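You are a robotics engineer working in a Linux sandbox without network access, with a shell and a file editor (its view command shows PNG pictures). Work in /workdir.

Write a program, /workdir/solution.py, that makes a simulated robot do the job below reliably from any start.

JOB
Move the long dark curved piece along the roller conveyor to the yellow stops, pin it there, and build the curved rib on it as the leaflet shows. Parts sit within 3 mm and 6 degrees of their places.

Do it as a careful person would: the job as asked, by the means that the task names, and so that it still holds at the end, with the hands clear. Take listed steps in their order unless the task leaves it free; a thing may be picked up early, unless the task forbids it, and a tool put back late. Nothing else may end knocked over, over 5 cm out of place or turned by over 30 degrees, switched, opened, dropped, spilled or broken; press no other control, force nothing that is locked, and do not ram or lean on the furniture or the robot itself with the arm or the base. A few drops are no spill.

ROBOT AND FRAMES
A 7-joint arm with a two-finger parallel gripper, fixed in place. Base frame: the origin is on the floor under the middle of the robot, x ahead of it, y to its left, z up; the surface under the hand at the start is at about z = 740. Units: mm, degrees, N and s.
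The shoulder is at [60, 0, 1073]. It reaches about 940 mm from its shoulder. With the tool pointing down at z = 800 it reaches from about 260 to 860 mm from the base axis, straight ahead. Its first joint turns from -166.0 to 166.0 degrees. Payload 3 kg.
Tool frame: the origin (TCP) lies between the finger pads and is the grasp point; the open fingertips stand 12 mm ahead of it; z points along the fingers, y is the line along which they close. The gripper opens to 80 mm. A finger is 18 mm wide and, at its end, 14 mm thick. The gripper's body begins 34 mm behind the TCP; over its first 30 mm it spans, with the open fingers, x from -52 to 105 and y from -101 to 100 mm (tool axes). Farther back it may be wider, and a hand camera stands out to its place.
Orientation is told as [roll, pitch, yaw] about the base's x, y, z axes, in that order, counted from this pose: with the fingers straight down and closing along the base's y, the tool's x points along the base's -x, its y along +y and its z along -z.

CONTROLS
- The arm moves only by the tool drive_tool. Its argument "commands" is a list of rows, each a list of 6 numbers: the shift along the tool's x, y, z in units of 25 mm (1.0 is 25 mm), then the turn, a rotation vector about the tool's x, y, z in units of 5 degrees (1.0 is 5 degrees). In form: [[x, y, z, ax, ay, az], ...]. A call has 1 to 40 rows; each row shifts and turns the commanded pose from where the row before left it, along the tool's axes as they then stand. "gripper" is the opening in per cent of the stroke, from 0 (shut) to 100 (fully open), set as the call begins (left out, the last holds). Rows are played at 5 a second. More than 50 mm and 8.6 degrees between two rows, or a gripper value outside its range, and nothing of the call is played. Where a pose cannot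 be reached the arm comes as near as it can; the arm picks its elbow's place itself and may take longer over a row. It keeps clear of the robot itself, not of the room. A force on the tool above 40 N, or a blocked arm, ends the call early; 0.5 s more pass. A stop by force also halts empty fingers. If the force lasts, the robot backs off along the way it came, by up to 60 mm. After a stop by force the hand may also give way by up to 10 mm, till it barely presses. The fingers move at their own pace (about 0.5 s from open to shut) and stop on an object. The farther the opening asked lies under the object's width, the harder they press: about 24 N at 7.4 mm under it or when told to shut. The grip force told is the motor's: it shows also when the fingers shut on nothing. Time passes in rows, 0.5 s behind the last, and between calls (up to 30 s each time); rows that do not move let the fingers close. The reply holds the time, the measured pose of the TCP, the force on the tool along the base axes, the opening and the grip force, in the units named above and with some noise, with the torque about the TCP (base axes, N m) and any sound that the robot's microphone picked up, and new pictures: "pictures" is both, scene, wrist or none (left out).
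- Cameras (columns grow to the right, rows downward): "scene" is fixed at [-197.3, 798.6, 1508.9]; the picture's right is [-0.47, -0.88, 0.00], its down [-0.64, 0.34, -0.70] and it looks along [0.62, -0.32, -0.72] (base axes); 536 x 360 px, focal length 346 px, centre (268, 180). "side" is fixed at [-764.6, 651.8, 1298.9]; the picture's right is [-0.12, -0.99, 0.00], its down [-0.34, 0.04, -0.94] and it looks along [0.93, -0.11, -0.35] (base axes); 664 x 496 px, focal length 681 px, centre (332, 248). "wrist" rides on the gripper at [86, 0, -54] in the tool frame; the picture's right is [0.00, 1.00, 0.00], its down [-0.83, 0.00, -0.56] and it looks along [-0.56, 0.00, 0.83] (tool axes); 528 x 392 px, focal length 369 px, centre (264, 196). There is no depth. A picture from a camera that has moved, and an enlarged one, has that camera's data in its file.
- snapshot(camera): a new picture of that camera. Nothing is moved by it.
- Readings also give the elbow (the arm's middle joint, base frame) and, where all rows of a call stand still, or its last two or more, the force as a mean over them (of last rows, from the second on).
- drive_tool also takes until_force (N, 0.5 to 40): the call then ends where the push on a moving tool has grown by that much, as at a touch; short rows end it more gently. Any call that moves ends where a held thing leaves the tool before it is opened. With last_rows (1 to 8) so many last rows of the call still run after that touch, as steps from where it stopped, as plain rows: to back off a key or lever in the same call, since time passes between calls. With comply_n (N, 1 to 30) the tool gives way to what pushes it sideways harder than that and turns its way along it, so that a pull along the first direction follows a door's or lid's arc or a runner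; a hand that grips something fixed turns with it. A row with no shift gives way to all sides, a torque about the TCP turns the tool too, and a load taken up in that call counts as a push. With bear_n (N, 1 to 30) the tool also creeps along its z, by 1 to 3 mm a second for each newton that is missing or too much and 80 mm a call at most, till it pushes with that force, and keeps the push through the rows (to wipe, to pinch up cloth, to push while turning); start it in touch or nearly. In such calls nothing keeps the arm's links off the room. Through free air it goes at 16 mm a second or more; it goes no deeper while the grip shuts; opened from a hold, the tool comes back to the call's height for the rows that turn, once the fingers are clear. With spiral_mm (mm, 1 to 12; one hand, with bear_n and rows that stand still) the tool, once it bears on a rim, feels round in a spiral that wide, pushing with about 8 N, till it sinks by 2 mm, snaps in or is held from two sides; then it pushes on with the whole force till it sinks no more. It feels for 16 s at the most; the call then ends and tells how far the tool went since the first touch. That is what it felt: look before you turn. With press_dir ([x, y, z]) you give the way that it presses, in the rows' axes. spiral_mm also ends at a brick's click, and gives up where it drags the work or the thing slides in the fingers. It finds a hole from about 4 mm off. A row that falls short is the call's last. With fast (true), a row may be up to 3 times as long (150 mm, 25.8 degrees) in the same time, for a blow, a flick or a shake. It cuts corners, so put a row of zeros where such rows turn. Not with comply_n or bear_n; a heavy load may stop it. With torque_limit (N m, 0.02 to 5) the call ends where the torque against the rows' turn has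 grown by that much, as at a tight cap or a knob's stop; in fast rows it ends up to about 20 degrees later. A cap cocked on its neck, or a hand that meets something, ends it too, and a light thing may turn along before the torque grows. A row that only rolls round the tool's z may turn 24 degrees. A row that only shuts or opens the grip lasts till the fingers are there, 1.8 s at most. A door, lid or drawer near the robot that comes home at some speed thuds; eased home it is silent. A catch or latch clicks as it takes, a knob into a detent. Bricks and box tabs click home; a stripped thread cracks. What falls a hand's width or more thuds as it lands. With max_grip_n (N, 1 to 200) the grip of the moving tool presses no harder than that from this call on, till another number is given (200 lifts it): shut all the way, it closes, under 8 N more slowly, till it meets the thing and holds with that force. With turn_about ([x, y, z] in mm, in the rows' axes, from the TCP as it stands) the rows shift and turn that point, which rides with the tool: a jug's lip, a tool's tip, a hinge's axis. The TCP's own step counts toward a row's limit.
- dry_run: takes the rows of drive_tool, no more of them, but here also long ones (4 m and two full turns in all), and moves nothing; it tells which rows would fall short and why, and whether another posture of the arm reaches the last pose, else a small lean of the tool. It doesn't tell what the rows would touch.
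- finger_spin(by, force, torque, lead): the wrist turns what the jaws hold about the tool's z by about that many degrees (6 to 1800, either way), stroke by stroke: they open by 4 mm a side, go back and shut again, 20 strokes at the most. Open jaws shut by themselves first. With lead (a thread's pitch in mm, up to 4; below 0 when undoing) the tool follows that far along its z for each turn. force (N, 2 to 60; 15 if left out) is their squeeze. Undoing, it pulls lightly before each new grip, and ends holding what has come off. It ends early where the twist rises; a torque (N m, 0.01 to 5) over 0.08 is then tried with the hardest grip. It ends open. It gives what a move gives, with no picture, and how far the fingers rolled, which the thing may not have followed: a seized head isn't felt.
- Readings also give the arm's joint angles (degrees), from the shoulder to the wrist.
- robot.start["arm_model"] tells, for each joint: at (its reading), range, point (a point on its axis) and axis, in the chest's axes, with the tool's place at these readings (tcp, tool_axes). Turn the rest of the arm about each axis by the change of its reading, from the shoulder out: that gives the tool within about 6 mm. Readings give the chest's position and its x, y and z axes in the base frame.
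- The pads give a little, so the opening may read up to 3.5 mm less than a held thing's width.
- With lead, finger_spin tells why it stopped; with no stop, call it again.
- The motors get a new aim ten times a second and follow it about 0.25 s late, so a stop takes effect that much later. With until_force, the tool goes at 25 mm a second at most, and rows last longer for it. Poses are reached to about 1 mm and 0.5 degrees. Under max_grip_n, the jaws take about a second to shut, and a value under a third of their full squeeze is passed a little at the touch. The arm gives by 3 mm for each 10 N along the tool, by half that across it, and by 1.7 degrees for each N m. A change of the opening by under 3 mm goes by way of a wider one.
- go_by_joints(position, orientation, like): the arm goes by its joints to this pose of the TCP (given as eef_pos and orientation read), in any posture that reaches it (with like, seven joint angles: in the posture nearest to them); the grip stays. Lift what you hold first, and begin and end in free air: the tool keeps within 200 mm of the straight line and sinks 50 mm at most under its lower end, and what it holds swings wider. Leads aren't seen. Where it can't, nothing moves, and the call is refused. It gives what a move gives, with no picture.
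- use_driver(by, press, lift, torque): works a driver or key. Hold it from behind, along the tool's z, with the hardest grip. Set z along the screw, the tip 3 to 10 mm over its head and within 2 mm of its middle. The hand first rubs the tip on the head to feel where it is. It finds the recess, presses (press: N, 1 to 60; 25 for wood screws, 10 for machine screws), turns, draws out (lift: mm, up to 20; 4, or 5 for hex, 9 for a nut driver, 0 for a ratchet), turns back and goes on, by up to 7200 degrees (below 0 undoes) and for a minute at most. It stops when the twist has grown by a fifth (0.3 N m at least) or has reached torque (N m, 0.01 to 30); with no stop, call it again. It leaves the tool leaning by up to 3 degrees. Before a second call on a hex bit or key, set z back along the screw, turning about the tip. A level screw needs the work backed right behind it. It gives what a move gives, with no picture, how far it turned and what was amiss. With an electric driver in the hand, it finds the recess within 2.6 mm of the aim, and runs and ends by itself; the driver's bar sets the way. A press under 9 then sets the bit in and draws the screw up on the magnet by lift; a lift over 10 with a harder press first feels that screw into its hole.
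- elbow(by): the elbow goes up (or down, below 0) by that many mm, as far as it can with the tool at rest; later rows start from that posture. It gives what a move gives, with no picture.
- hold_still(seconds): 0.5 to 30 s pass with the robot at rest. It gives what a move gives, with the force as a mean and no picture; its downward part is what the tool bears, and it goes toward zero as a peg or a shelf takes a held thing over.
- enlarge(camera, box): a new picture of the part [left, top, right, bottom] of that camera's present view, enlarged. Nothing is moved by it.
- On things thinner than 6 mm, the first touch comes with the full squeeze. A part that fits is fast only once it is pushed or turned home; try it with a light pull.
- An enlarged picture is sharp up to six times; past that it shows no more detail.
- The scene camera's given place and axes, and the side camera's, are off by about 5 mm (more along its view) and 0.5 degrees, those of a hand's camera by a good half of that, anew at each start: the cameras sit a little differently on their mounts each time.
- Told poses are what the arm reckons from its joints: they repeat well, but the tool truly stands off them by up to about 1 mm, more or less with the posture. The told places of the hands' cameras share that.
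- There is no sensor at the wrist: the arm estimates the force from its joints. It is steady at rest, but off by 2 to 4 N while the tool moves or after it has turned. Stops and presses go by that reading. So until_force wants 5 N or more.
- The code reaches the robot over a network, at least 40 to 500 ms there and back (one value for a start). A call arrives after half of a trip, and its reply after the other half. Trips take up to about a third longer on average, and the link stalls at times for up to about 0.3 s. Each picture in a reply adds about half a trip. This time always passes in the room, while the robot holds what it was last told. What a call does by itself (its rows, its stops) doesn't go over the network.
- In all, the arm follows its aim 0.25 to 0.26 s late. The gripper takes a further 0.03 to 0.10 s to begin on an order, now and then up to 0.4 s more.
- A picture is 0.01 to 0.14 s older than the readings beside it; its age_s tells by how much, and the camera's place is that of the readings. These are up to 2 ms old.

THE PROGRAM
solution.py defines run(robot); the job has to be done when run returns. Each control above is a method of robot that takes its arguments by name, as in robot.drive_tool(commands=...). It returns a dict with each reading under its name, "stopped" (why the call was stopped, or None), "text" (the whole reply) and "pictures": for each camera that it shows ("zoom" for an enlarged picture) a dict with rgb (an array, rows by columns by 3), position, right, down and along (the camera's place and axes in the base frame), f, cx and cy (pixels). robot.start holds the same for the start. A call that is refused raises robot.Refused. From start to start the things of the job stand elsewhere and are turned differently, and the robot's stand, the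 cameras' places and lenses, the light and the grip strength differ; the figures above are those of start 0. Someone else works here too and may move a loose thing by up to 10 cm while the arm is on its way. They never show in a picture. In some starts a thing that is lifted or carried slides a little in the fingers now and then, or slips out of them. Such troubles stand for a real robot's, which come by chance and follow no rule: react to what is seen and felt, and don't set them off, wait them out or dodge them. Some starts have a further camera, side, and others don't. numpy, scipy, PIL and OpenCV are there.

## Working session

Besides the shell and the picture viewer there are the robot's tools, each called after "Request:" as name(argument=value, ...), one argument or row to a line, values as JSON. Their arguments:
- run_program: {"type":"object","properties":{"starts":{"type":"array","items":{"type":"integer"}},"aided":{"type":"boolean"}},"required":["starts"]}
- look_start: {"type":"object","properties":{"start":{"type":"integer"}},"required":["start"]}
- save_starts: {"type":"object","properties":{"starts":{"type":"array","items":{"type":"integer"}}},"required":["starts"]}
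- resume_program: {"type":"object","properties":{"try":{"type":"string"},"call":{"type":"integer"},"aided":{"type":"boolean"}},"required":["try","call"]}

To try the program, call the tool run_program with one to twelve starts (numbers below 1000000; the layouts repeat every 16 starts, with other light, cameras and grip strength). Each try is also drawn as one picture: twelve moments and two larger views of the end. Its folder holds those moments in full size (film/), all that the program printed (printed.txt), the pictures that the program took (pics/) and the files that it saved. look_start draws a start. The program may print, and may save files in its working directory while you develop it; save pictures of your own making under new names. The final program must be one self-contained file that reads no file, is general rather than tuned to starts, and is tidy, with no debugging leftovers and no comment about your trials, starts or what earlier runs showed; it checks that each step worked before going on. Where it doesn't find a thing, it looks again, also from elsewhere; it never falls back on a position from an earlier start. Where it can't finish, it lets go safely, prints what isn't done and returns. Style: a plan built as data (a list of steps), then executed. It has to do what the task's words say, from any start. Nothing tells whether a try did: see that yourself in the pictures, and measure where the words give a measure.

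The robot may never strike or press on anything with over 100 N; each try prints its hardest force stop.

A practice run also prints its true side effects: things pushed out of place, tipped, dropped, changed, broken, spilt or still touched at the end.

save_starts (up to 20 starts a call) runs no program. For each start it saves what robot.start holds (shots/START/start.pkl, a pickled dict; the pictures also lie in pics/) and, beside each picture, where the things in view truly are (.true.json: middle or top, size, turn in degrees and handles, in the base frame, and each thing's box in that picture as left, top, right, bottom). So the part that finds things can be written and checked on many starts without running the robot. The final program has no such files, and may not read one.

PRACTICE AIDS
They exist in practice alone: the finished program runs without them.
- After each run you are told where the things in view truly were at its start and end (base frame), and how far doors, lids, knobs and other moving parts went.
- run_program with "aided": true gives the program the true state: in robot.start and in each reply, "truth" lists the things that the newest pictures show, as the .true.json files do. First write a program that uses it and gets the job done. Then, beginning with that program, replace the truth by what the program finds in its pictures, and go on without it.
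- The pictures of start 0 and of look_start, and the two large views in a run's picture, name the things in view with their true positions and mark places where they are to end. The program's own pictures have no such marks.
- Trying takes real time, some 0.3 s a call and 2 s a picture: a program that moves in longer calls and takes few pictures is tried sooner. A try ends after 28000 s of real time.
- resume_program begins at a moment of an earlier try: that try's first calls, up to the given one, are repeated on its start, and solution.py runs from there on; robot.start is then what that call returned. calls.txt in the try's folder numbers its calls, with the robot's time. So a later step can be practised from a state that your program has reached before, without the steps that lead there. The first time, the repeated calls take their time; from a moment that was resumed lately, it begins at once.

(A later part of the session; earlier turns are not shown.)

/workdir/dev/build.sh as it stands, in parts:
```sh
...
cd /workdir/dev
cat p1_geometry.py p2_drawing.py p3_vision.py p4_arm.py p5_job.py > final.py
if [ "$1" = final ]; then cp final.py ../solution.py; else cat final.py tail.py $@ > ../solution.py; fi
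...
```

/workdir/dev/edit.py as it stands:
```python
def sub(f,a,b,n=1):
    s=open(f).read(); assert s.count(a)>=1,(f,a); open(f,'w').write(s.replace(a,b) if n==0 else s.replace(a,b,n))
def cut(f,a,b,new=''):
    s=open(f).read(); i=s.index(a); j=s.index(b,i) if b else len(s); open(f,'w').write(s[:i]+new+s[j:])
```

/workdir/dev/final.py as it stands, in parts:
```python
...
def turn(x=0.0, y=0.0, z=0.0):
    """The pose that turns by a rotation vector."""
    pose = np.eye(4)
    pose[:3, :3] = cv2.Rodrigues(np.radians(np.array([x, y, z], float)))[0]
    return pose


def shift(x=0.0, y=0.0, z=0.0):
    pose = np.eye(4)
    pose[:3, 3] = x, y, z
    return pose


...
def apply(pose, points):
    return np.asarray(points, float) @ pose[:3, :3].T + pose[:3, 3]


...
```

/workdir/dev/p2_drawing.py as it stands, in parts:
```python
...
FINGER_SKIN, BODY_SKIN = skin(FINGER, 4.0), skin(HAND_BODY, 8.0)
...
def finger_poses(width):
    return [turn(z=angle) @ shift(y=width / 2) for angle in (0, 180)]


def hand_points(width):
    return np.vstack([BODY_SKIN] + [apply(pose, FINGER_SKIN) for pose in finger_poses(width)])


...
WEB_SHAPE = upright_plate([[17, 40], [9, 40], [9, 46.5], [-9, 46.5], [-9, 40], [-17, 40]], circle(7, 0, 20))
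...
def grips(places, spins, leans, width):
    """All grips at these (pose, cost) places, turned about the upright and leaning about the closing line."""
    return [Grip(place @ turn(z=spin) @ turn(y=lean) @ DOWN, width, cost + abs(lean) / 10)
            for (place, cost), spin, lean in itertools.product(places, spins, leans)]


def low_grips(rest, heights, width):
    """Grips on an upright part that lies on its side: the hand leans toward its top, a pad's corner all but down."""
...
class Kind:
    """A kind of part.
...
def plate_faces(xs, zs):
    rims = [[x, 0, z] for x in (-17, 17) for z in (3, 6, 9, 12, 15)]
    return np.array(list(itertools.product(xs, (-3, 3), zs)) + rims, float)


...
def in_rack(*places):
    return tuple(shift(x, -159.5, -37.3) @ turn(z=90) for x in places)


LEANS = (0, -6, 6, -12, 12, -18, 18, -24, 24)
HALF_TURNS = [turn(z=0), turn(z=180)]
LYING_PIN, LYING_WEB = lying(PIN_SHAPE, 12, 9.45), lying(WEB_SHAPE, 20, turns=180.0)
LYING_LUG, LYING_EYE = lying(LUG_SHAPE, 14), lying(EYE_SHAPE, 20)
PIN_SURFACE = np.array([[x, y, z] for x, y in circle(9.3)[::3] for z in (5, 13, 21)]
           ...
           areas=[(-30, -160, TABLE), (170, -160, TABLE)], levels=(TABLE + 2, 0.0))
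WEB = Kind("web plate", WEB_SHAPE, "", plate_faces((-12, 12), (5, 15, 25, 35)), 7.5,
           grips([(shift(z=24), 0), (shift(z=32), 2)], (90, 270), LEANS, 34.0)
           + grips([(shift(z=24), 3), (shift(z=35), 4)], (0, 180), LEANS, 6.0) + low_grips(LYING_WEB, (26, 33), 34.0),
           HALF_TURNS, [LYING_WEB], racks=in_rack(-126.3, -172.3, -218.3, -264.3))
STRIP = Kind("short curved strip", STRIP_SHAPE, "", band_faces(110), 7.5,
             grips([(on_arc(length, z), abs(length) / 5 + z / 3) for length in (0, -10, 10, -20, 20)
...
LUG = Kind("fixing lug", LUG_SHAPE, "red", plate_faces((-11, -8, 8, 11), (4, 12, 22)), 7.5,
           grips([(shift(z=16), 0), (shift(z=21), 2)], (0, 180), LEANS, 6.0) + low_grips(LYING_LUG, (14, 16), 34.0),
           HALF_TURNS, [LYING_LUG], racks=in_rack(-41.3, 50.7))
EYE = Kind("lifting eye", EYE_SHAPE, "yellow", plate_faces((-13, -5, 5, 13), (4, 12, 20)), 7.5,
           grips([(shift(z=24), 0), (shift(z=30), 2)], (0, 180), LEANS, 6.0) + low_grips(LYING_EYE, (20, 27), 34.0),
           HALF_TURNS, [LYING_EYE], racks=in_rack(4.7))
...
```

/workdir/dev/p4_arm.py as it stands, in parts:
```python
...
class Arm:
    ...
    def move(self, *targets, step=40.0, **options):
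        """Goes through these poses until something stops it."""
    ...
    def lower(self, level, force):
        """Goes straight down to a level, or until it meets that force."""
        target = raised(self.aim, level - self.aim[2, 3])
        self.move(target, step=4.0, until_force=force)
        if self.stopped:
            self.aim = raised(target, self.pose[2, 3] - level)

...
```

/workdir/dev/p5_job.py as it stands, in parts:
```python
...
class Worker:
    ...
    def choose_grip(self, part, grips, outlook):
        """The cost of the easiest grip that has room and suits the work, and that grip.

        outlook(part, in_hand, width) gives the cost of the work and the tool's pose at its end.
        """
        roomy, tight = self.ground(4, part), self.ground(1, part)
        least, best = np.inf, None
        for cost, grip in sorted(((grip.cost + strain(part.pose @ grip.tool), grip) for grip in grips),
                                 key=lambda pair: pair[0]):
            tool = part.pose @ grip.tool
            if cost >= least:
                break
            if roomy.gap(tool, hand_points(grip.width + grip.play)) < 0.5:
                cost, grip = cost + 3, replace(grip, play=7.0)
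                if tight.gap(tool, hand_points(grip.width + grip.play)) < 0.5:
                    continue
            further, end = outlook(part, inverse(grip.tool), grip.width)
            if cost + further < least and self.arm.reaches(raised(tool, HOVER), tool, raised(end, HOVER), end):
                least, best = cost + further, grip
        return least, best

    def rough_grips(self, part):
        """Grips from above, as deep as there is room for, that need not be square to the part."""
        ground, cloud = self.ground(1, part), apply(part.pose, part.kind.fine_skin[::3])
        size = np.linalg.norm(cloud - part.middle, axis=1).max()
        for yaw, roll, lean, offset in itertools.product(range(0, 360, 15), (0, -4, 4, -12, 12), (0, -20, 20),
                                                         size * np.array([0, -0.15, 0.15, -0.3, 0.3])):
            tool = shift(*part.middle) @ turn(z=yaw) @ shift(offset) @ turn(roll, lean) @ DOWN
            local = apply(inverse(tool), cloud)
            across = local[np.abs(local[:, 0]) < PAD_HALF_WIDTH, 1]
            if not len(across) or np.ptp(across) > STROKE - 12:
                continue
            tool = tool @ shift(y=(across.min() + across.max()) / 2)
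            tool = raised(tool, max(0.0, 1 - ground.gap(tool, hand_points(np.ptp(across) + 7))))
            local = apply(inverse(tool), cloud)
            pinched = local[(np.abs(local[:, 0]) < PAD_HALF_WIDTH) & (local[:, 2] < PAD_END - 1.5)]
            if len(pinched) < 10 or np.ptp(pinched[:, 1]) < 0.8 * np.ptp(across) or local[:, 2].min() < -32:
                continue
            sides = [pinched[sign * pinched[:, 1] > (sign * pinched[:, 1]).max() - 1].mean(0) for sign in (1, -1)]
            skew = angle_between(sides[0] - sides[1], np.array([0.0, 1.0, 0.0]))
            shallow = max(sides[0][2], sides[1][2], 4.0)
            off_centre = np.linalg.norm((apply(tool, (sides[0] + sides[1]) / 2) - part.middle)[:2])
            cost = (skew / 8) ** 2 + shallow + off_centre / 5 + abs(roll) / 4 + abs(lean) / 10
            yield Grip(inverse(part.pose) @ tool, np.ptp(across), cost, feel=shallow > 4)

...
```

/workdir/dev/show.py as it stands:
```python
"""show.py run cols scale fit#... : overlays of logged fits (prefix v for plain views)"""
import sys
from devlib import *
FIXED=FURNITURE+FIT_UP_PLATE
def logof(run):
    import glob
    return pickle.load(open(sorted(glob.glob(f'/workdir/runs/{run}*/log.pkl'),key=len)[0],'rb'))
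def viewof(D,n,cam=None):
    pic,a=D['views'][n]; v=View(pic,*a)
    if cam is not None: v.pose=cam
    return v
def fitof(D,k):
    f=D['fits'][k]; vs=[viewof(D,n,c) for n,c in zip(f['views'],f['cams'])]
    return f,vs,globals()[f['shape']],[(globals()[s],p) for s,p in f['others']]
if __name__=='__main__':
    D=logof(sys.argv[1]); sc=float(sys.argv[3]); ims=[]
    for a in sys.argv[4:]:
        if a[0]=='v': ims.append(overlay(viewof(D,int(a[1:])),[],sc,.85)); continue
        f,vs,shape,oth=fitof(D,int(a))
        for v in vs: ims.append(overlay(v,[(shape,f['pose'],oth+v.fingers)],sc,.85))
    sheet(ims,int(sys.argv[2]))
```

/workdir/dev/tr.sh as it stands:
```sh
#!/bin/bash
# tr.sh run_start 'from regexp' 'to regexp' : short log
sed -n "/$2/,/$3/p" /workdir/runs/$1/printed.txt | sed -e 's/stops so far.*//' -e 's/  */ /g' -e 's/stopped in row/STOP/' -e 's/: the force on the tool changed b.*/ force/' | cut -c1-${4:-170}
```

```bash
cd /workdir/dev; for s in 14 9 13; do echo "--- $s"; grep -B6 -A4 "passed it" ../runs/019_start$s/printed.txt | sed -e 's/stops so far.*//' -e 's/  */ /g' | cut -c1-170; done; python3 - <<'E'
from show import *
D=logof('019_start14')
print(D['calls'][88]['text'])
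E
```

```text
--- 14
 GRASP locating pin at [ 212.39 -194.87 -38.55 85.74 -32.27 -32.27] grip [ 0. 6.34 17.02 -31.3 -31.3 -85.99] w 19.0 cost 4.0 play 14.0 feel True
 c84 t177 [ 179.4 -234.86 71.41] lean 5.2 yaw 0.1 st 431 w 33.0 f [-2.7 3.2 -1. ] 
 c85 t186 [ 201.37 -207.19 17.51] lean 50.0 yaw 176.5 st 410 w 33.0 f [ 3.2 -3.7 0.4] 
 c86 t186 [ 201.37 -207.19 17.51] lean 50.0 yaw 176.5 st 410 w 33.0 f [ 2.1 -2.9 0.4] 
 fit#56 PIN_SHAPE v[30] sup 0.86 at [ 211.79 -195.7 -38.37 85.72 -32.34 -32.34] moved [-1.01 -0.14 0.18 0. 0. -0.09]
 c87 t187 [ 200.17 -208.11 7.91] lean 50.0 yaw 176.4 st 414 w 33.0 f [ 3.4 -1.9 0.7] 
 c88 t190 [ 199.39 -208.18 -33.09] lean 50.0 yaw 176.4 st 436 w 33.0 f [-0.5 -2. -0.4] stopped in row 13: the force on the tool passed it 
 c89 t192 [ 199.39 -208.33 -31.79] lean 50.0 yaw 176.4 st 435 w 33.0 f [-1.1 -2.3 -1.7] 
 c90 t193 [ 199.32 -208.26 -31.79] lean 50.0 yaw 176.4 st 435 w 18.2 f [-1.2 -2.2 -1.6] 
 c91 t194 [ 197.98 -208.33 -16.79] lean 50.0 yaw 176.3 st 426 w 18.2 f [-0.3 0. -2.8] 
 c92 t196 [ 194.71 -187.12 38.71] lean 48.1 yaw 159.3 st 410 w 0.0 f [-0.8 0.4 -0.6] stopped in row 7: the held thing left the tool; th 
--
 GRASP locating pin at [ 209.72 -212.97 -38.55 84.05 -38.03 -38.03] grip [ 0. 6.34 17.02 -31.3 -31.3 -85.99] w 19.0 cost 4.0 play 14.0 feel True
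 c101 t220 [ 193.52 -201.9 75.11] lean 25.1 yaw 48.1 st 551 w 33.0 f [-5.2 2.4 -3.1] 
 c102 t226 [ 196.65 -223.96 17.51] lean 50.0 yaw 170.3 st 395 w 33.0 f [-0.4 0.1 -1.8] 
 c103 t227 [ 196.72 -224.03 17.61] lean 50.0 yaw 170.2 st 395 w 33.0 f [-1. -0.5 -1.5] 
 fit#71 PIN_SHAPE v[34] sup 0.78 at [ 209.05 -213.32 -38.48 84.18 -37.61 -37.61] moved [-0.72 0.09 0.07 0. 0. 0.54]
 c104 t228 [ 196.51 -225.37 7.61] lean 50.0 yaw 170.8 st 399 w 33.0 f [ 1. -0.7 0.3] 
 c105 t231 [ 196.58 -224.73 -33.29] lean 50.0 yaw 170.7 st 421 w 33.0 f [-0.9 -0.7 -1.4] stopped in row 13: the force on the tool passed it 
 c106 t232 [ 196.72 -224.87 -32.09] lean 50.0 yaw 170.8 st 421 w 33.0 f [-0.5 -1.8 -2. ] 
 c107 t234 [ 196.79 -224.8 -32.09] lean 50.0 yaw 170.8 st 421 w 18.2 f [-1. -1.9 -2. ] 
 c108 t235 [ 196.58 -224.59 -16.69] lean 50.0 yaw 170.7 st 412 w 18.2 f [-2.2 0.5 -3.5] 
 c109 t241 [151.65 -6.06 78.91] lean 40.0 yaw 20.3 st 533 w 18.2 f [-6.5 3.4 -1. ] 
--- 9
 c46 t95 [-139.67 5.26 63.53] lean 0.1 yaw -67.1 st 677 w 47.8 f [ 0.5 -1. 0.2] 
 fit#11 LONG_SHAPE v[18] sup 0.97 at [-1.39 27.63 -0.27 -0. -0. 0.2 ] moved [ 0.07 -0.27 0.02 0. 0. -0.03]
 c47 t96 [-138.75 5.18 54.13] lean 0.1 yaw -67.0 st 677 w 47.8 f [-0.8 0. 0.8] 
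 c48 t99 [-138.82 5.11 14.13] lean 0.1 yaw -67.0 st 680 w 47.8 f [0.7 0. 0.2] 
 c49 t101 [-138.82 4.97 14.13] lean 0.1 yaw -67.2 st 679 w 33.9 f [ 1.9 -0.5 0.1] 
 c50 t102 [-138.25 4.83 14.03] lean 0.2 yaw -67.2 st 679 w 33.9 f [-1.7 2.1 0.3] 
 c51 t103 [-137.62 4.33 14.13] lean 0.3 yaw -67.1 st 679 w 35.7 f [ 1. -0.2 0.5] stopped in row 1: the force on the tool passed its 
 c52 t104 [-138.46 4.48 64.63] lean 0.3 yaw -67.2 st 675 w 35.7 f [ 1.1 -0.6 -1.1] 
 c53 t105 [-138.39 4.41 64.43] lean 0.3 yaw -67.2 st 675 w 35.7 f [ 1.3 -0.7 -1. ] 
 c54 t108 [-17.73 -48.23 204.83] lean 5.1 yaw -0.1 st 676 w 35.7 f [ 0. -0.2 -0.4] 
 c55 t109 [-17.81 -48.3 204.83] lean 5.1 yaw -0.2 st 676 w 35.7 f [ 0. -0.5 -0.7] 
--
 GRASP fixing lug at [ -41.1 -159.43 -36.33 1.47 -1.95 89.16] grip [ 0. 12.79 17.02 -31.3 31.3 85.99] w 34.0 cost 4.0 play 7.0 feel True
 c188 t407 [ -50.6 -194.79 81.43] lean 4.9 yaw -0.1 st 477 w 40.9 f [ 1.1 0.2 -0.8] 
 c189 t412 [ -53.89 -160.07 30.63] lean 40.3 yaw 102.5 st 514 w 40.9 f [-0.6 -1.1 -1.4] 
 c190 t413 [ -53.89 -160.07 30.63] lean 40.3 yaw 102.4 st 514 w 40.9 f [-0.9 -0.6 -1.2] 
 fit#84 LUG_SHAPE v[54] sup 0.83 at [ -39.83 -159.27 -36.58 1.49 -1.94 90.12] moved [ 1.02 -0.79 -0.25 0. 0. 0.95]
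 c191 t414 [ -52.9 -159.93 20.13] lean 40.2 yaw 103.4 st 515 w 40.9 f [-2. -0.1 -1. ] 
 c192 t417 [ -51.84 -159.71 -19.17] lean 40.2 yaw 103.6 st 524 w 40.9 f [ 1.6 -1.1 -0.2] stopped in row 12: the force on the tool passed it 
 c193 t418 [ -51.77 -159.79 -18.17] lean 40.2 yaw 103.5 st 524 w 40.9 f [ 0.9 -0.5 0.4] 
 c194 t420 [ -51.77 -159.79 -18.37] lean 40.2 yaw 103.5 st 524 w 33.1 f [0.6 0. 0.4] 
 c195 t421 [ -51.13 -159.29 -3.57] lean 40.2 yaw 103.5 st 521 w 33.1 f [ 1.1 0.4 -1.8] 
 c196 t426 [ 63.56 10.74 115.53] lean 39.8 yaw 190.8 st 618 w 33.1 f [ 1.3 -0.6 -0.8] 
--- 13
 GRASP locating pin at [ 150.24 -215.7 -38.09 92.62 1.03 1.15] grip [ 0. 6.34 17.02 -31.3 31.3 85.99] w 19.0 cost 4.0 play 14.0 feel True
 c81 t163 [ 129.38 -259.71 72.1 ] lean 4.9 yaw 0.2 st 452 w 32.7 f [-0.5 -1.7 0.4] 
 c82 t166 [ 151.15 -232.97 18. ] lean 52.5 yaw 38.2 st 431 w 32.7 f [-1.4 -1.5 -1.2] 
 c83 t167 [ 150.86 -232.97 17.9 ] lean 52.4 yaw 38.2 st 431 w 32.7 f [-1.1 -2.2 -1.7] 
 fit#57 PIN_SHAPE v[29] sup 0.79 at [ 149.7 -215.58 -37.6 92.62 0.88 1.01] moved [-0.33 0.49 0.48 0. 0. -0.18]
 c84 t168 [ 150.44 -232.55 7.8 ] lean 52.4 yaw 38.2 st 435 w 32.7 f [-1.9 -2.6 -2.8] 
 c85 t171 [ 149.66 -232.48 -33.9 ] lean 52.4 yaw 38.1 st 451 w 32.7 f [0.4 0. 1.9] stopped in row 13: the force on the tool passed it 
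 c86 t172 [ 149.45 -232.41 -33.1 ] lean 52.4 yaw 38.1 st 451 w 32.7 f [0.9 0.2 1. ] 
 c87 t173 [ 149.45 -232.41 -33.3 ] lean 52.4 yaw 38.1 st 451 w 18.3 f [ 1.4 -0.1 1.2] 
 c88 t174 [ 148.81 -232.2 -18.2 ] lean 52.4 yaw 38.0 st 444 w 18.3 f [ 1. 0.1 -0.4] 
 c89 t181 [-157.13 2.05 76.9 ] lean 40.3 yaw 68.8 st 687 w 18.3 f [4.9 2.2 3.5] 
t: 190.5
eef_pos: [626.5, 68.3, 754.9]
orientation: [-0.3, 50.0, -176.9]
force: [-0.5, -2.0, -0.4]
torque: [0.06, -0.06, 0.19]
width: 33.0
finger_force: 0.0
joint angles: [-47.1, 52.4, 46.7, 125.8, -162.4, 36.7, -51.7]
elbow: [298.0, -167.9, 1221.0]
joints allow a turn about the tool's z of: [220.0, -160.0]
chest position: [-0.0, -0.0, 1073.1]
chest axes: [[1.0, 0.0, 0.0], [0.0, 1.0, 0.0], [0.0, 0.0, 1.0]]
stops so far: 1, the hardest at 40 N
stopped in row 13: the force on the tool passed its limit at 40 N (the readings are from after the stop); the commanded pose is now the measured one
```

```bash
cd /workdir/dev; ./tr.sh 019_start9 '== long piece to the stops' '== pin 1' 190;  ./tr.sh 019_start12 '== web 3' '== check the pins' 150 | grep -v "^ c.* f \[[^]]*\] *$" 
```

```text
== long piece to the stops (call 31, cpu 9)
 GRASP long curved piece at [-45.84 0.12 0.23 -0. -0. 0.53] grip [-137.75 -21.6 14. 0. -0. 17.83] w 34.0 cost 3.5 play 14.0 feel False
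 c31 t69 [-57.34 -61.07 208.43] lean 9.1 yaw -0.0 st 671 w 48.1 f [ 0.5 1.8 -1.2] 
 c32 t71 [-183.95 -22.85 64.53] lean 0.1 yaw -70.3 st 647 w 48.1 f [ 2.2 1.2 -2.5] 
 c33 t72 [-183.74 -22.92 64.53] lean 0.1 yaw -70.1 st 647 w 48.1 f [ 2.3 1. -2.1] 
 fit#9 LONG_SHAPE v[15] sup 0.97 at [-45.32 0.63 -0.08 -0. -0. 0.5 ] moved [ 0.72 -0.01 -0.31 0. 0. -0.03]
 c34 t73 [-183.32 -22.21 53.53] lean 0.1 yaw -70.1 st 648 w 48.1 f [ 1.8 2.6 -1.1] 
 c35 t76 [-183.32 -22.07 13.93] lean 0.1 yaw -70.1 st 651 w 48.1 f [-0.8 -1.3 0.6] 
 c36 t78 [-183.46 -22.07 14.13] lean 0.2 yaw -70.1 st 651 w 33.9 f [-0.2 -0.8 0.5] 
 c37 t81 [-139.24 5.25 14.03] lean 0.1 yaw -67.4 st 680 w 33.9 f [-3.5 0. 0.7] 
 c38 t83 [-138.32 4.76 14.03] lean 0.1 yaw -67.3 st 680 w 45.8 f [0.2 0. 0.6] 
 c39 t84 [-139.17 4.76 64.03] lean 0.1 yaw -67.4 st 677 w 45.8 f [0.7 0.2 0. ] 
 c40 t85 [-139.17 4.76 63.83] lean 0.1 yaw -67.4 st 677 w 45.8 f [ 1. -0.1 -0.1] 
 c41 t88 [-18.02 -47.38 204.83] lean 5.1 yaw -0.2 st 677 w 45.8 f [-1.6 -0.6 0.1] 
 c42 t89 [-18.23 -47.31 204.63] lean 5.1 yaw -0.4 st 677 w 45.8 f [-1.3 -0.4 -0.1] 
 fit#10 LONG_SHAPE v[16, 17] sup 0.97 at [-1.64 27.77 -0.29 -0. -0. 0.24] moved [ 0.1 0.91 -0.29 0. 0. 0.21]
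!! trouble: the long piece has not come to its place
long piece to the stops: the long piece has not come to its place
 c43 t90 [-18.23 -47.31 204.63] lean 5.1 yaw -0.4 st 677 w 45.8 f [-1.5 -0.9 -0.2] 
== long piece to the stops (call 47, cpu 9)
 GRASP long curved piece at [-1.64 27.77 -0.29 -0. -0. 0.24] grip [-137.75 -21.6 14. 0. -0. 17.83] w 34.0 cost 3.5 play 14.0 feel False
 c44 t92 [-18.3 -47.24 204.73] lean 5.1 yaw 0.1 st 677 w 47.8 f [-1.7 -0.5 -0.2] 
 c45 t94 [-139.95 5.4 63.33] lean 0.1 yaw -67.2 st 677 w 47.8 f [ 0.5 -1.2 0. ] 
 c46 t95 [-139.67 5.26 63.53] lean 0.1 yaw -67.1 st 677 w 47.8 f [ 0.5 -1. 0.2] 
 fit#11 LONG_SHAPE v[18] sup 0.97 at [-1.39 27.63 -0.27 -0. -0. 0.2 ] moved [ 0.07 -0.27 0.02 0. 0. -0.03]
 c47 t96 [-138.75 5.18 54.13] lean 0.1 yaw -67.0 st 677 w 47.8 f [-0.8 0. 0.8] 
 c48 t99 [-138.82 5.11 14.13] lean 0.1 yaw -67.0 st 680 w 47.8 f [0.7 0. 0.2] 
 c49 t101 [-138.82 4.97 14.13] lean 0.1 yaw -67.2 st 679 w 33.9 f [ 1.9 -0.5 0.1] 
 c50 t102 [-138.25 4.83 14.03] lean 0.2 yaw -67.2 st 679 w 33.9 f [-1.7 2.1 0.3] 
 c51 t103 [-137.62 4.33 14.13] lean 0.3 yaw -67.1 st 679 w 35.7 f [ 1. -0.2 0.5] STOP 1: the force on the tool passed its 
 c52 t104 [-138.46 4.48 64.63] lean 0.3 yaw -67.2 st 675 w 35.7 f [ 1.1 -0.6 -1.1] 
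 c53 t105 [-138.39 4.41 64.43] lean 0.3 yaw -67.2 st 675 w 35.7 f [ 1.3 -0.7 -1. ] 
 c54 t108 [-17.73 -48.23 204.83] lean 5.1 yaw -0.1 st 676 w 35.7 f [ 0. -0.2 -0.4] 
 c55 t109 [-17.81 -48.3 204.83] lean 5.1 yaw -0.2 st 676 w 35.7 f [ 0. -0.5 -0.7] 
 fit#12 LONG_SHAPE v[19, 20] sup 0.97 at [-1.02 27.33 -0.03 -0. -0. 0.35] moved [ 0.15 0.7 -0.03 0. 0. 0.23]
== pin 1 (call 61, cpu 9)
== web 3 (call 134, cpu 23)
 GRASP web plate at [-172.3 -159.5 -37.3 -0. 0. 90. ] grip [ 0. 0. 24. 0. -0. 90.] w 34.0 cost 0.0 play 14.0 feel False
 fit#63 WEB_SHAPE v[37] sup 0.98 at [-172.3 -159.52 -37.33 0. 0. 90.22] moved [-0.01 -0.02 -0.03 -0. -0. 0.22]
 c128 t251 [-105.19 -70.85 67.32] lean 0.3 yaw 96.2 st 551 w 0.0 f [-0.1 0.6 0.4] STOP 10: the held thing left the tool; t 
!! trouble: the arm did not arrive (STOP 10: the held thing left the tool; the commanded pose is now the measured one)
web 3: the arm did not arrive (STOP 10: the held thing left the tool; the commanded pose is now the measured one)
== web 3 (call 146, cpu 24)
 SIGHT#4 web plate v38: [[-109.0, -229.0, -43.0], [-0.0, -159.0, 4.0], [-20.0, -159.0, 5.0], [-35.0, -159.0, 4.0]] cpu 26
 fit#69 WEB_SHAPE v[38, 39] sup 0.74 at [-108.88 -228.53 -42.49 9.62 -122.41 -127.62] moved [ 0.08 0.21 1.73 2.12 -2.26 0.01]
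 fit#70 WEB_SHAPE v[38, 39, 40] sup 0.89 at [-109.15 -226.85 -43.52 7.68 -110.09 -135.91] moved [ 0.66 1.23 1.61 8.63 -4.7 0.86]
 fit#71 WEB_SHAPE v[38, 39, 40] sup 0.89 at [-109.14 -226.84 -43.55 7.64 -109.93 -135.96] moved [ 0.39 0.25 -0.71 -1.65 1.57 -0.42]
 EXAM#4 web plate guess [-108.79 -228.75 -43.37 9.36 -125.66 -124.11] -> [-109.14 -226.84 -43.55 7.64 -109.93 -135.96]
 GRASP web plate at [-126.3 -159.5 -37.3 -0. 0. 90. ] grip [ 0. 0. 24. 0. -0. 90.] w 34.0 cost 0.0 play 14.0 feel False
 fit#72 WEB_SHAPE v[41] sup 0.19 at [-125.82 -160.43 -37.32 0. 0. 90.09] moved [-0.32 -1. -0.02 -0. 0. 0.09]
!! trouble: the web plate is not where it should be
web 3: the web plate is not where it should be
== web 3 (call 158, cpu 30)
 SIGHT#5 web plate v42: [[-113.0, -178.0, -43.0], [-125.0, -158.0, -37.0], [-35.0, -167.0, 5.0]] cpu 33
 fit#79 WEB_SHAPE v[42, 43] sup 0.60 at [-113.64 -177.75 -44.25 -1.75 -123.88 -128.4 ] moved [-0.27 0.09 -0.32 3.07 -0.47 0.45]
 fit#80 WEB_SHAPE v[42, 43, 44] sup 0.70 at [-113.05 -177.55 -47.13 -6.72 -122.87 -125.21] moved [ 0.62 -0.33 -3.15 2.37 3.76 -0.18]
 fit#81 WEB_SHAPE v[42, 43, 44] sup 0.47 at [-120.67 -176.49 -17.1 -58.16 88.94 79.2 ] moved [ 0.1 -0.68 1.08 -1.62 0.78 0.78]
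 EXAM#5 web plate guess [-113.49 -177.64 -43.24 0.24 127.74 126.73] -> None
 fit#82 WEB_SHAPE v[42, 45] sup 0.46 at [-125.28 -158.37 -36.65 -3.18 -0.32 92.88] moved [ 0.49 0.46 0.83 -1.82 1.83 -0.32]
 fit#83 WEB_SHAPE v[42, 45, 46] sup 0.40 at [-125.06 -158.77 -36.94 -3.7 0.05 92.55] moved [-0.04 -0.3 -0.3 -0.48 0.31 -0.34]
 fit#84 WEB_SHAPE v[42, 45, 46] sup 0.84 at [-124.91 -158.57 -36.12 12.53 12.31 89.19] moved [ 0.39 0.51 -4.4 -1.56 1.55 -0.19]
 EXAM#6 web plate guess [-125.3 -158.33 -37.49 -1.19 -2.42 93.15] -> [-124.91 -158.57 -36.12 12.53 12.31 89.19]
 GRASP web plate at [-124.91 -158.57 -36.12 12.53 12.31 89.19] grip [ 0. 0. 24. -4.71 4.71 89.91] w 34.0 cost 0.6 play 14.0 feel False
 fit#85 WEB_SHAPE v[47] sup 0.97 at [-125.46 -158.6 -36.52 12.54 12.31 89.14] moved [-0.41 0.36 -0.4 0. -0. -0.05]
 fit#86 WEB_SHAPE v[48] sup 0.90 at [-31.88 26.03 49.79 -0.34 -0.62 94.33] moved [-0.1 0.2 -0.39 -0.06 0.43 -0.1 ]
 fit#87 WEB_SHAPE v[48] sup 0.92 at [-32.01 25.97 49.64 -0.63 -0.65 94.58] moved [ 0.19 0.06 -0.21 0.33 -0.18 -0.02]
 fit#88 LONG_SHAPE v[48] sup 0.97 at [ 0.35 26.95 -0.1 -0. -0. 0.07] moved [-0.01 0.08 -0.02 0. 0. 0.01]
 c162 t329 [-30.83 26.33 36.72] lean 5.4 yaw 103.6 st 653 w 33.6 f [-1.2 -0.1 -0.8] STOP 6 force
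 c163 t346 [-33.1 25.77 30.92] lean 5.7 yaw 103.6 st 652 w 33.6 f [ 4.2 -1.1 5.4] the tool went since the first touch: [-2.1, 1.4, -0.4]
 fit#89 WEB_SHAPE v[49] sup 0.88 at [-33.18 25.71 7.82 0.05 0.24 94.34] moved [-1.09 1.04 -0.08 0.04 0.21 0.2 ]
== web 4 (call 185, cpu 40)
 GRASP web plate at [-109.14 -226.84 -43.55 7.64 -109.93 -135.96] grip [ 0. 13.1 32.99 -40.58 40.58 83.21] w 34.0 cost 7.5 play 14.0 feel True
 fit#90 WEB_SHAPE v[50] sup 0.91 at [-109.11 -227.84 -44.02 7.72 -109.89 -135.91] moved [-0.71 -0.72 -0.47 0. 0. 0.08]
!! trouble: the web plate cannot be seated as it is held
web 4: the web plate cannot be seated as it is held
 c178 t379 [ -88.66 -236.38 -30.98] lean 25.3 yaw 7.6 st 350 w 33.6 f [-0.8 1. -0.6] STOP 13 force
== web 4 (call 199, cpu 41)
 SIGHT#6 web plate v51: [[-89.0, -248.0, -45.0], [105.0, -167.0, 5.0]] cpu 43
 fit#96 WEB_SHAPE v[51, 52] sup 0.92 at [ -88.85 -247.68 -45.01 0.07 127.4 126.79] moved [ 0.07 -0.12 0.2 0.2 0.74 0.03]
 EXAM#7 web plate guess [ -88.99 -247.64 -45.32 -0.64 126.62 126.86] -> [ -88.84 -247.69 -45. 0.24 127.17 127.17]
 GRASP web plate at [ -88.84 -247.69 -45. 0.24 127.17 127.17] grip [ 5.02 9.5 13.96 -41.95 -100.68 -100.68] w 50.9 cost 8.9 play 14.0 feel True
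 fit#97 WEB_SHAPE v[53] sup 0.91 at [ -88.73 -247.8 -45.54 0.26 127.16 127.16] moved [ 0. -0.15 -0.54 -0. -0. -0.02]
 c189 t402 [ -93.68 -234.33 -35.58] lean 0.2 yaw -37.8 st 405 w 65.3 f [0.3 0.1 0.1] STOP 13 force
 c193 t414 [-325.12 -222.04 -20.58] lean 0.5 yaw 115.7 st 437 w 33.3 f [ 0.3 -1.3 -2.1] STOP 9 force
 SIGHT#7 web plate v54: [[-352.0, -255.0, -44.0], [-415.0, -218.0, -41.0], [-476.0, -236.0, -41.0], [-534.0, -262.0, -42.0]] cpu 49
 fit#103 WEB_SHAPE v[54, 55] sup 0.94 at [-351.76 -255.41 -40.89 53.2 102.79 112.93] moved [-0.16 -0.13 2.84 9.58 1.49 0.11]
 EXAM#8 web plate guess [-351.75 -255.2 -43.93 42.71 102.88 107.5 ] -> [-351.76 -255.41 -40.89 53.2 102.79 112.93]
 GRASP web plate at [-351.76 -255.41 -40.89 53.2 102.79 112.93] grip [ -7.58 10.59 15.01 -87. -5.05 -26.24] w 51.9 cost 11.0 play 14.0 feel True
 fit#104 WEB_SHAPE v[56] sup 0.91 at [-351.96 -255.36 -40.97 53.17 102.83 112.95] moved [-0.11 0.19 -0.08 0. -0. 0.04]
 c204 t449 [-334.23 -250.25 -32.38] lean 4.1 yaw 8.1 st 422 w 66.2 f [-0.2 0.5 1.6] STOP 13 force
 c208 t461 [ 262.98 -223.18 -32.18] lean 13.7 yaw -69.6 st 582 w 39.0 f [-0.8 -0.4 0. ] STOP 11 force
 SIGHT#8 web plate v57: [[271.0, -248.0, -46.0], [181.0, -166.0, 5.0]] cpu 63
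 fit#109 WEB_SHAPE v[57, 58] sup 0.86 at [ 271.3 -248.49 -44.61 24.38 114.51 113.85] moved [-0.13 -0.04 0.85 1.11 1.14 -0.1 ]
 EXAM#9 web plate guess [ 271.39 -248.39 -45.64 22.59 113.59 113.65] -> [ 271.29 -248.51 -45. 24.15 114.1 114.1 ]
 GRASP web plate at [ 271.29 -248.51 -45. 24.15 114.1 114.1 ] grip [ -5.27 9.5 7.62 -83.45 -39.87 -39.87] w 44.2 cost 8.6 play 14.0 feel True
 fit#110 WEB_SHAPE v[59] sup 0.90 at [ 271.27 -247.98 -45.35 24.05 114.17 114.17] moved [ 0.36 0.42 -0.35 0. 0. 0.11]
 c219 t485 [ 279.54 -242.83 -35.58] lean 0.2 yaw 58.2 st 558 w 58.2 f [-0.9 -2.6 1.1] STOP 13 force
 c223 t496 [ 265.39 -214.69 -34.58] lean 0.1 yaw -100.4 st 568 w 33.6 f [-0.9 -0.1 1.7] STOP 12 force
!! trouble: the web plate cannot be gripped as it lies
web 4: the web plate cannot be gripped as it lies
== web 4 (call 252, cpu 65)
 SIGHT#9 web plate v60: [[289.0, -251.0, -45.0], [182.0, -165.0, 5.0]] cpu 68
 fit#116 WEB_SHAPE v[60, 61] sup 0.87 at [ 288.79 -251.51 -45.08 29.88 -109.78 -109.78] moved [-0.07 -0.22 0.19 0.56 1.15 0.09]
 EXAM#10 web plate guess [ 288.66 -251.32 -45.19 31.2 -110.22 -110.38] -> [ 288.77 -251.51 -45. 30.27 -109.91 -109.91]
 GRASP web plate at [ 288.77 -251.51 -45. 30.27 -109.91 -109.91] grip [ -5.62 9.5 15.78 -30.25 109.92 109.92] w 53.3 cost 9.0 play 14.0 feel True
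 fit#117 WEB_SHAPE v[62] sup 0.89 at [ 289. -251.91 -45.6 30.25 -109.93 -109.93] moved [-0.11 -0.45 -0.6 -0. -0. -0.03]
 c236 t524 [ 285.9 -235.19 -35.38] lean 0.3 yaw -47.2 st 568 w 67.5 f [-1.6 -0.2 1.5] STOP 13 force
 c240 t536 [ 265.53 -223.17 -34.48] lean 0.2 yaw 100.0 st 563 w 52.2 f [ 0.1 -0.7 -1.3] STOP 12 force
 SIGHT#10 web plate v63: [[271.0, -247.0, -46.0], [182.0, -166.0, 5.0]] cpu 72
 fit#123 WEB_SHAPE v[63, 64] sup 0.93 at [ 270.64 -246.91 -44.91 -0.17 -127.1 -126.93] moved [-0.11 -0.11 0.62 1.13 2.42 0.07]
 EXAM#11 web plate guess [ 270.62 -246.75 -45.78 -2.52 125.32 127.15] -> [ 270.62 -246.92 -45. 0.21 -127.19 -127.19]
 GRASP web plate at [ 270.62 -246.92 -45. 0.21 -127.19 -127.19] grip [ -9.78 9.5 13.39 -29.73 110.3 110.3 ] w 53.3 cost 9.0 play 14.0 feel True
 fit#124 WEB_SHAPE v[65] sup 0.00 at [ 270.62 -246.92 -45. 0.21 -127.19 -127.19] moved [-0. 0. 0. 0. 0. 0.]
!! trouble: the web plate is not where it should be
web 4: the web plate is not where it should be
== web 4 (call 289, cpu 74)
 SIGHT#11 web plate v66: [[368.0, -240.0, -44.0], [182.0, -166.0, 5.0]] cpu 75
 fit#130 WEB_SHAPE v[66, 67] sup 0.87 at [ 368.91 -240.13 -45.02 -0.3 -127.11 -126.81] moved [ 0.92 -0.64 -1.29 -0.25 -1.03 0.16]
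 EXAM#12 web plate guess [ 367.76 -240.32 -43.58 -1.48 -127.33 -125.83] -> [ 368.88 -240.13 -45. 0.21 -127.19 -127.19]
 GRASP web plate at [ 368.88 -240.13 -45. 0.21 -127.19 -127.19] grip [ -9.78 9.5 13.39 -29.73 110.3 110.3 ] w 53.3 cost 9.0 play 14.0 feel True
 fit#131 WEB_SHAPE v[68] sup 0.89 at [ 369.09 -240.52 -45.55 0.16 -127.21 -127.21] moved [-0.11 -0.43 -0.55 -0. -0. -0.04]
 c260 t581 [ 379.31 -227.31 -35.58] lean 0.1 yaw -72.0 st 638 w 67.5 f [ 0.7 -0.7 0.7] STOP 13 force
 c264 t593 [ 260.37 -221.55 -34.78] lean 0.1 yaw 99.9 st 560 w 52.2 f [-0.4 -0.7 0.8] STOP 12 force
 SIGHT#12 web plate v69: [[270.0, -248.0, -46.0], [181.0, -166.0, 5.0]] cpu 80
 fit#137 WEB_SHAPE v[69, 70] sup 0.94 at [ 270.07 -248.17 -45.12 -0.54 -127.1 -127.17] moved [-0.1 -0.12 0.55 1.88 1.9 0.15]
 EXAM#13 web plate guess [ 270.02 -248.01 -45.67 -2.25 125.95 126.05] -> [ 270.05 -248.17 -45. 0.11 127.23 127.23]
 GRASP web plate at [ 270.05 -248.17 -45. 0.11 127.23 127.23] grip [ -9.78 9.5 13.43 -29.48 110.48 110.48] w 53.3 cost 9.0 play 14.0 feel True
 fit#138 WEB_SHAPE v[71] sup 0.88 at [ 270.67 -248.61 -45.53 0.13 127.22 127.22] moved [ 0.12 -0.75 -0.53 -0. 0. -0.02]
 c275 t620 [ 280.67 -234.77 -35.68] lean 0.0 yaw -77.6 st 564 w 67.2 f [ 1.2 -0.3 0.7] STOP 13 force
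 c279 t632 [ 261.29 -221.05 -34.98] lean 0.1 yaw 100.1 st 562 w 52.2 f [0.5 1.2 0.5] STOP 12 force
 SIGHT#13 web plate v72: [[271.0, -207.0, -46.0], [182.0, -166.0, 5.0]] cpu 85
 fit#144 WEB_SHAPE v[72, 73] sup 0.93 at [ 270.75 -207.31 -44.98 89.98 0.35 0. ] moved [-0.12 -0.23 1.47 -0.44 0.14 0.01]
 EXAM#14 web plate guess [ 270.68 -207.06 -46.33 90.39 0.51 -0.17] -> [ 270.75 -207.31 -44.98 89.98 0.35 0. ]
 GRASP web plate at [ 270.75 -207.31 -44.98 89.98 0.35 0. ] grip [ 0. 12.79 29.02 -31.3 31.3 85.99] w 34.0 cost 4.0 play 14.0 feel True
 fit#145 WEB_SHAPE v[74] sup 0.99 at [ 270.59 -206.38 -44.75 89.98 0.25 -0.1 ] moved [ 0.52 0.79 0.23 -0. 0. -0.13]
 c290 t655 [ 271.19 -235.19 -33.18] lean 50.0 yaw 42.1 st 494 w 48.3 f [-0.5 2.1 0.5] STOP 13 force
 fit#146 WEB_SHAPE v[75] sup 0.95 at [-95.5 16.5 48.83 0.02 -0.3 102.59] moved [-0.4 0.17 -0.27 0.02 0.12 -0.02]
 fit#147 WEB_SHAPE v[75] sup 0.93 at [-95.6 16.53 48.34 0.11 -0.34 102.63] moved [-0.01 -0.02 -0.04 -0.2 -0.44 -0.07]
 fit#148 LONG_SHAPE v[75] sup 0.99 at [-0.76 26.96 -0.11 -0. -0. 0.08] moved [-0.77 0.8 -0. 0. 0. 0.01]
 c297 t670 [-107.41 14.21 35.52] lean 40.1 yaw 106.1 st 617 w 33.3 f [-0.1 -1.9 0.2] STOP 6 force
 fit#149 WEB_SHAPE v[76] sup 0.92 at [-96.43 16.73 6.3 0.28 0.08 102.26] moved [-0.2 0.3 -1.6 0.23 0.1 -0.04]
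== check the pins and webs (call 351, cpu 87)
```

```bash
cd /workdir/dev; ./tr.sh 019_start9 '== lug 1' 'c197 ' 170; grep -h "LONG_SHAPE v\[[0-9]*, [0-9]*\] .*at \[ *-\?[0-9]\.[0-9 ]* 2" ../runs/01[89]*/printed.txt | sed 's/  */ /g' | cut -c1-90
```

```text
== lug 1 (call 215, cpu 36)
 GRASP fixing lug at [ -41.3 -159.5 -37.3 -0. -0. 90. ] grip [ 0. 3.24 12.3 -0. 0. 89.95] w 34.0 cost 4.0 play 14.0 feel False
 c175 t377 [ 0.08 27.63 105.33] lean 12.1 yaw 104.4 st 713 w 47.8 f [ 0.9 -1.1 -0.4] 
 c176 t380 [ -44.77 -159.58 24.53] lean 0.1 yaw 104.9 st 532 w 47.8 f [ 0.8 -1.3 1. ] 
 c177 t380 [ -44.77 -159.58 24.43] lean 0.1 yaw 104.9 st 532 w 47.8 f [ 1. -1.3 1.1] 
 fit#79 LUG_SHAPE v[51] sup 0.94 at [ -41.33 -159.91 -37.27 0. -0. 89.86] moved [-0.31 -0.27 0.03 -0. -0. -0.14]
 c178 t382 [ -44.27 -160.07 14.83] lean 0.1 yaw 104.9 st 533 w 47.8 f [ 0.9 -0.1 0.3] 
 c179 t385 [ -44.91 -160.29 -25.17] lean 0.1 yaw 104.9 st 539 w 47.8 f [-0.1 -0.1 -0.1] 
 c180 t386 [ -44.91 -159.15 -25.57] lean 0.2 yaw 104.9 st 540 w 43.8 f [ 0.9 1.8 -1.3] 
 c181 t388 [ -44.91 -159.15 -25.57] lean 0.3 yaw 104.8 st 539 w 47.8 f [ 0.6 -0.2 -0.6] 
!! trouble: the fingers did not close on the fixing lug
lug 1: the fingers did not close on the fixing lug
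 c182 t390 [ -44.91 -159.15 -25.57] lean 0.3 yaw 104.8 st 539 w 47.8 f [ 0.3 -0.6 -0.8] 
 c183 t391 [ -45.05 -159.01 4.13] lean 0.3 yaw 104.8 st 535 w 47.8 f [ 0.4 -1.5 -1.1] 
== lug 1 (call 226, cpu 41)
 c184 t396 [ -40.88 -159.37 223.63] lean 25.0 yaw 0.2 st 647 w 47.8 f [-0.7 0.4 -2. ] 
 c185 t396 [ -40.74 -159.37 223.53] lean 25.0 yaw 0.3 st 647 w 47.8 f [-0.8 0.4 -2.3] 
 SIGHT#4 fixing lug v52: [[-41.0, -160.0, -38.0]] cpu 47
 c186 t404 [ -50.95 -194.58 81.53] lean 4.9 yaw -0.1 st 477 w 47.8 f [ 0.8 0.9 -0.9] 
 c187 t405 [ -50.52 -194.86 81.53] lean 4.9 yaw -0.1 st 477 w 47.8 f [ 0.9 0.3 -1. ] 
 fit#83 LUG_SHAPE v[52, 53] sup 0.89 at [ -41.1 -159.43 -36.33 1.47 -1.95 89.16] moved [-0.07 0.03 1.65 1.26 0.51 -0.57]
 EXAM#4 fixing lug guess [ -40.79 -159.51 -37.98 0.09 -2.53 89.76] -> [ -41.1 -159.43 -36.33 1.47 -1.95 89.16]
 GRASP fixing lug at [ -41.1 -159.43 -36.33 1.47 -1.95 89.16] grip [ 0. 12.79 17.02 -31.3 31.3 85.99] w 34.0 cost 4.0 play 7.0 feel True
 c188 t407 [ -50.6 -194.79 81.43] lean 4.9 yaw -0.1 st 477 w 40.9 f [ 1.1 0.2 -0.8] 
 c189 t412 [ -53.89 -160.07 30.63] lean 40.3 yaw 102.5 st 514 w 40.9 f [-0.6 -1.1 -1.4] 
 c190 t413 [ -53.89 -160.07 30.63] lean 40.3 yaw 102.4 st 514 w 40.9 f [-0.9 -0.6 -1.2] 
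 fit#84 LUG_SHAPE v[54] sup 0.83 at [ -39.83 -159.27 -36.58 1.49 -1.94 90.12] moved [ 1.02 -0.79 -0.25 0. 0. 0.95]
 c191 t414 [ -52.9 -159.93 20.13] lean 40.2 yaw 103.4 st 515 w 40.9 f [-2. -0.1 -1. ] 
 c192 t417 [ -51.84 -159.71 -19.17] lean 40.2 yaw 103.6 st 524 w 40.9 f [ 1.6 -1.1 -0.2] STOP 12: the force on the tool passed it 
 c193 t418 [ -51.77 -159.79 -18.17] lean 40.2 yaw 103.5 st 524 w 40.9 f [ 0.9 -0.5 0.4] 
 c194 t420 [ -51.77 -159.79 -18.37] lean 40.2 yaw 103.5 st 524 w 33.1 f [0.6 0. 0.4] 
 c195 t421 [ -51.13 -159.29 -3.57] lean 40.2 yaw 103.5 st 521 w 33.1 f [ 1.1 0.4 -1.8] 
 c196 t426 [ 63.56 10.74 115.53] lean 39.8 yaw 190.8 st 618 w 33.1 f [ 1.3 -0.6 -0.8] 
 c197 t427 [ 63.35 10.81 115.73] lean 39.8 yaw 190.8 st 618 w 33.1 f [ 1.2 -0.8 -0.7] 
 fit#10 LONG_SHAPE v[16, 17] sup 0.96 at [ 0.49 27.68 0.07 -0. -0. -0. ] moved [ 0.93 0.01
 fit#14 LONG_SHAPE v[18, 19] sup 0.91 at [ 0.03 26.96 0.01 -0. -0. -0.26] moved [-0.42 -0.
 fit#10 LONG_SHAPE v[16, 17] sup 0.96 at [ 0.83 26.68 -0.1 -0. -0. 0.05] moved [ 0.4 -0.12
 fit#13 LONG_SHAPE v[16, 17] sup 0.94 at [ 1.13 27.24 -0.06 -0. 0. 0. ] moved [ 0.52 -0.17
 fit#10 LONG_SHAPE v[16, 17] sup 0.79 at [-0.64 26.8 -0.2 -0. -0. 0.11] moved [-0.14 0.63 
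 fit#10 LONG_SHAPE v[16, 17] sup 0.94 at [-0.12 26.38 -0.12 -0. -0. -0. ] moved [-0.32 0.1
 fit#10 LONG_SHAPE v[16, 17] sup 0.91 at [ 0.1 27.02 0.25 -0. -0. -0.07] moved [-0.2 0.17 
 fit#10 LONG_SHAPE v[16, 17] sup 0.97 at [-1.64 27.77 -0.29 -0. -0. 0.24] moved [ 0.1 0.91
 fit#12 LONG_SHAPE v[19, 20] sup 0.97 at [-1.02 27.33 -0.03 -0. -0. 0.35] moved [ 0.15 0.7
```

```bash
cd /workdir/dev; python3 - <<'E'
from edit import *
# sweep widths
sub('p2_drawing.py','''def hand_points(width):
    return np.vstack([BODY_SKIN] + [apply(pose, FINGER_SKIN) for pose in finger_poses(width)])''',
'''def hand_points(*widths):
    """Points all over the hand, with the fingers at each of these openings."""
    return np.vstack([BODY_SKIN] + [apply(pose, FINGER_SKIN) for width in widths for pose in finger_poses(width)])''')
sub('p5_job.py','hand_points(grip.width + grip.play)','hand_points(grip.width, grip.width + grip.play)',0)
sub('p5_job.py','hand_points(np.ptp(across) + 7)','hand_points(np.ptp(across), np.ptp(across) + 7)')
sub('p4_arm.py','self.move(target, step=4.0, until_force=force)','self.move(target, step=2.0, until_force=force)')
# grips
sub('p2_drawing.py','''WEB = Kind("web plate", WEB_SHAPE, "", plate_faces((-12, 12), (5, 15, 25, 35)), 7.5,
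           grips([(shift(z=24), 0), (shift(z=32), 2)], (90, 270), LEANS, 34.0)
           + grips([(shift(z=24), 3), (shift(z=35), 4)], (0, 180), LEANS, 6.0) + low_grips(LYING_WEB, (26, 33), 34.0),
           HALF_TURNS, [LYING_WEB], racks=in_rack(-126.3, -172.3, -218.3, -264.3))''',
'''WEB = Kind("web plate", WEB_SHAPE, "", plate_faces((-12, 12), (5, 15, 25, 35)), 7.5,
           grips([(shift(z=24), 0), (shift(z=32), 2)], (90, 270), LEANS, 34.0)
           + grips([(shift(z=24), 3), (shift(z=35), 4)], (0, 180), LEANS, 6.0) + low_grips(LYING_WEB, (26, 33), 34.0),
           HALF_TURNS + [END_FOR_END @ spin for spin in HALF_TURNS], [LYING_WEB],
           racks=in_rack(-126.3, -172.3, -218.3, -264.3))''')
sub('p2_drawing.py','HALF_TURNS = [turn(z=0), turn(z=180)]\n','HALF_TURNS = [turn(z=0), turn(z=180)]\nEND_FOR_END = shift(z=40) @ turn(x=180)\n')
sub('p2_drawing.py','''(0, 180), LEANS, 6.0) + low_grips(LYING_LUG, (14, 16), 34.0),''',
'''(0, 180), LEANS, 6.0)
           + grips([(shift(z=16), 3)], (90, 270), LEANS, 34.0) + low_grips(LYING_LUG, (14, 16), 34.0),''')
sub('p2_drawing.py','''(0, 180), LEANS, 6.0) + low_grips(LYING_EYE, (20, 27), 34.0),''',
'''(0, 180), LEANS, 6.0)
           + grips([(shift(z=24), 3)], (90, 270), LEANS, 34.0) + low_grips(LYING_EYE, (20, 27), 34.0),''')
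E
grep -n "def plate_faces" -A4 p2_drawing.py
```

```text
188:def plate_faces(xs, zs):
189-    rims = [[x, 0, z] for x in (-17, 17) for z in (3, 6, 9, 12, 15)]
190-    return np.array(list(itertools.product(xs, (-3, 3), zs)) + rims, float)
191-
192-
```

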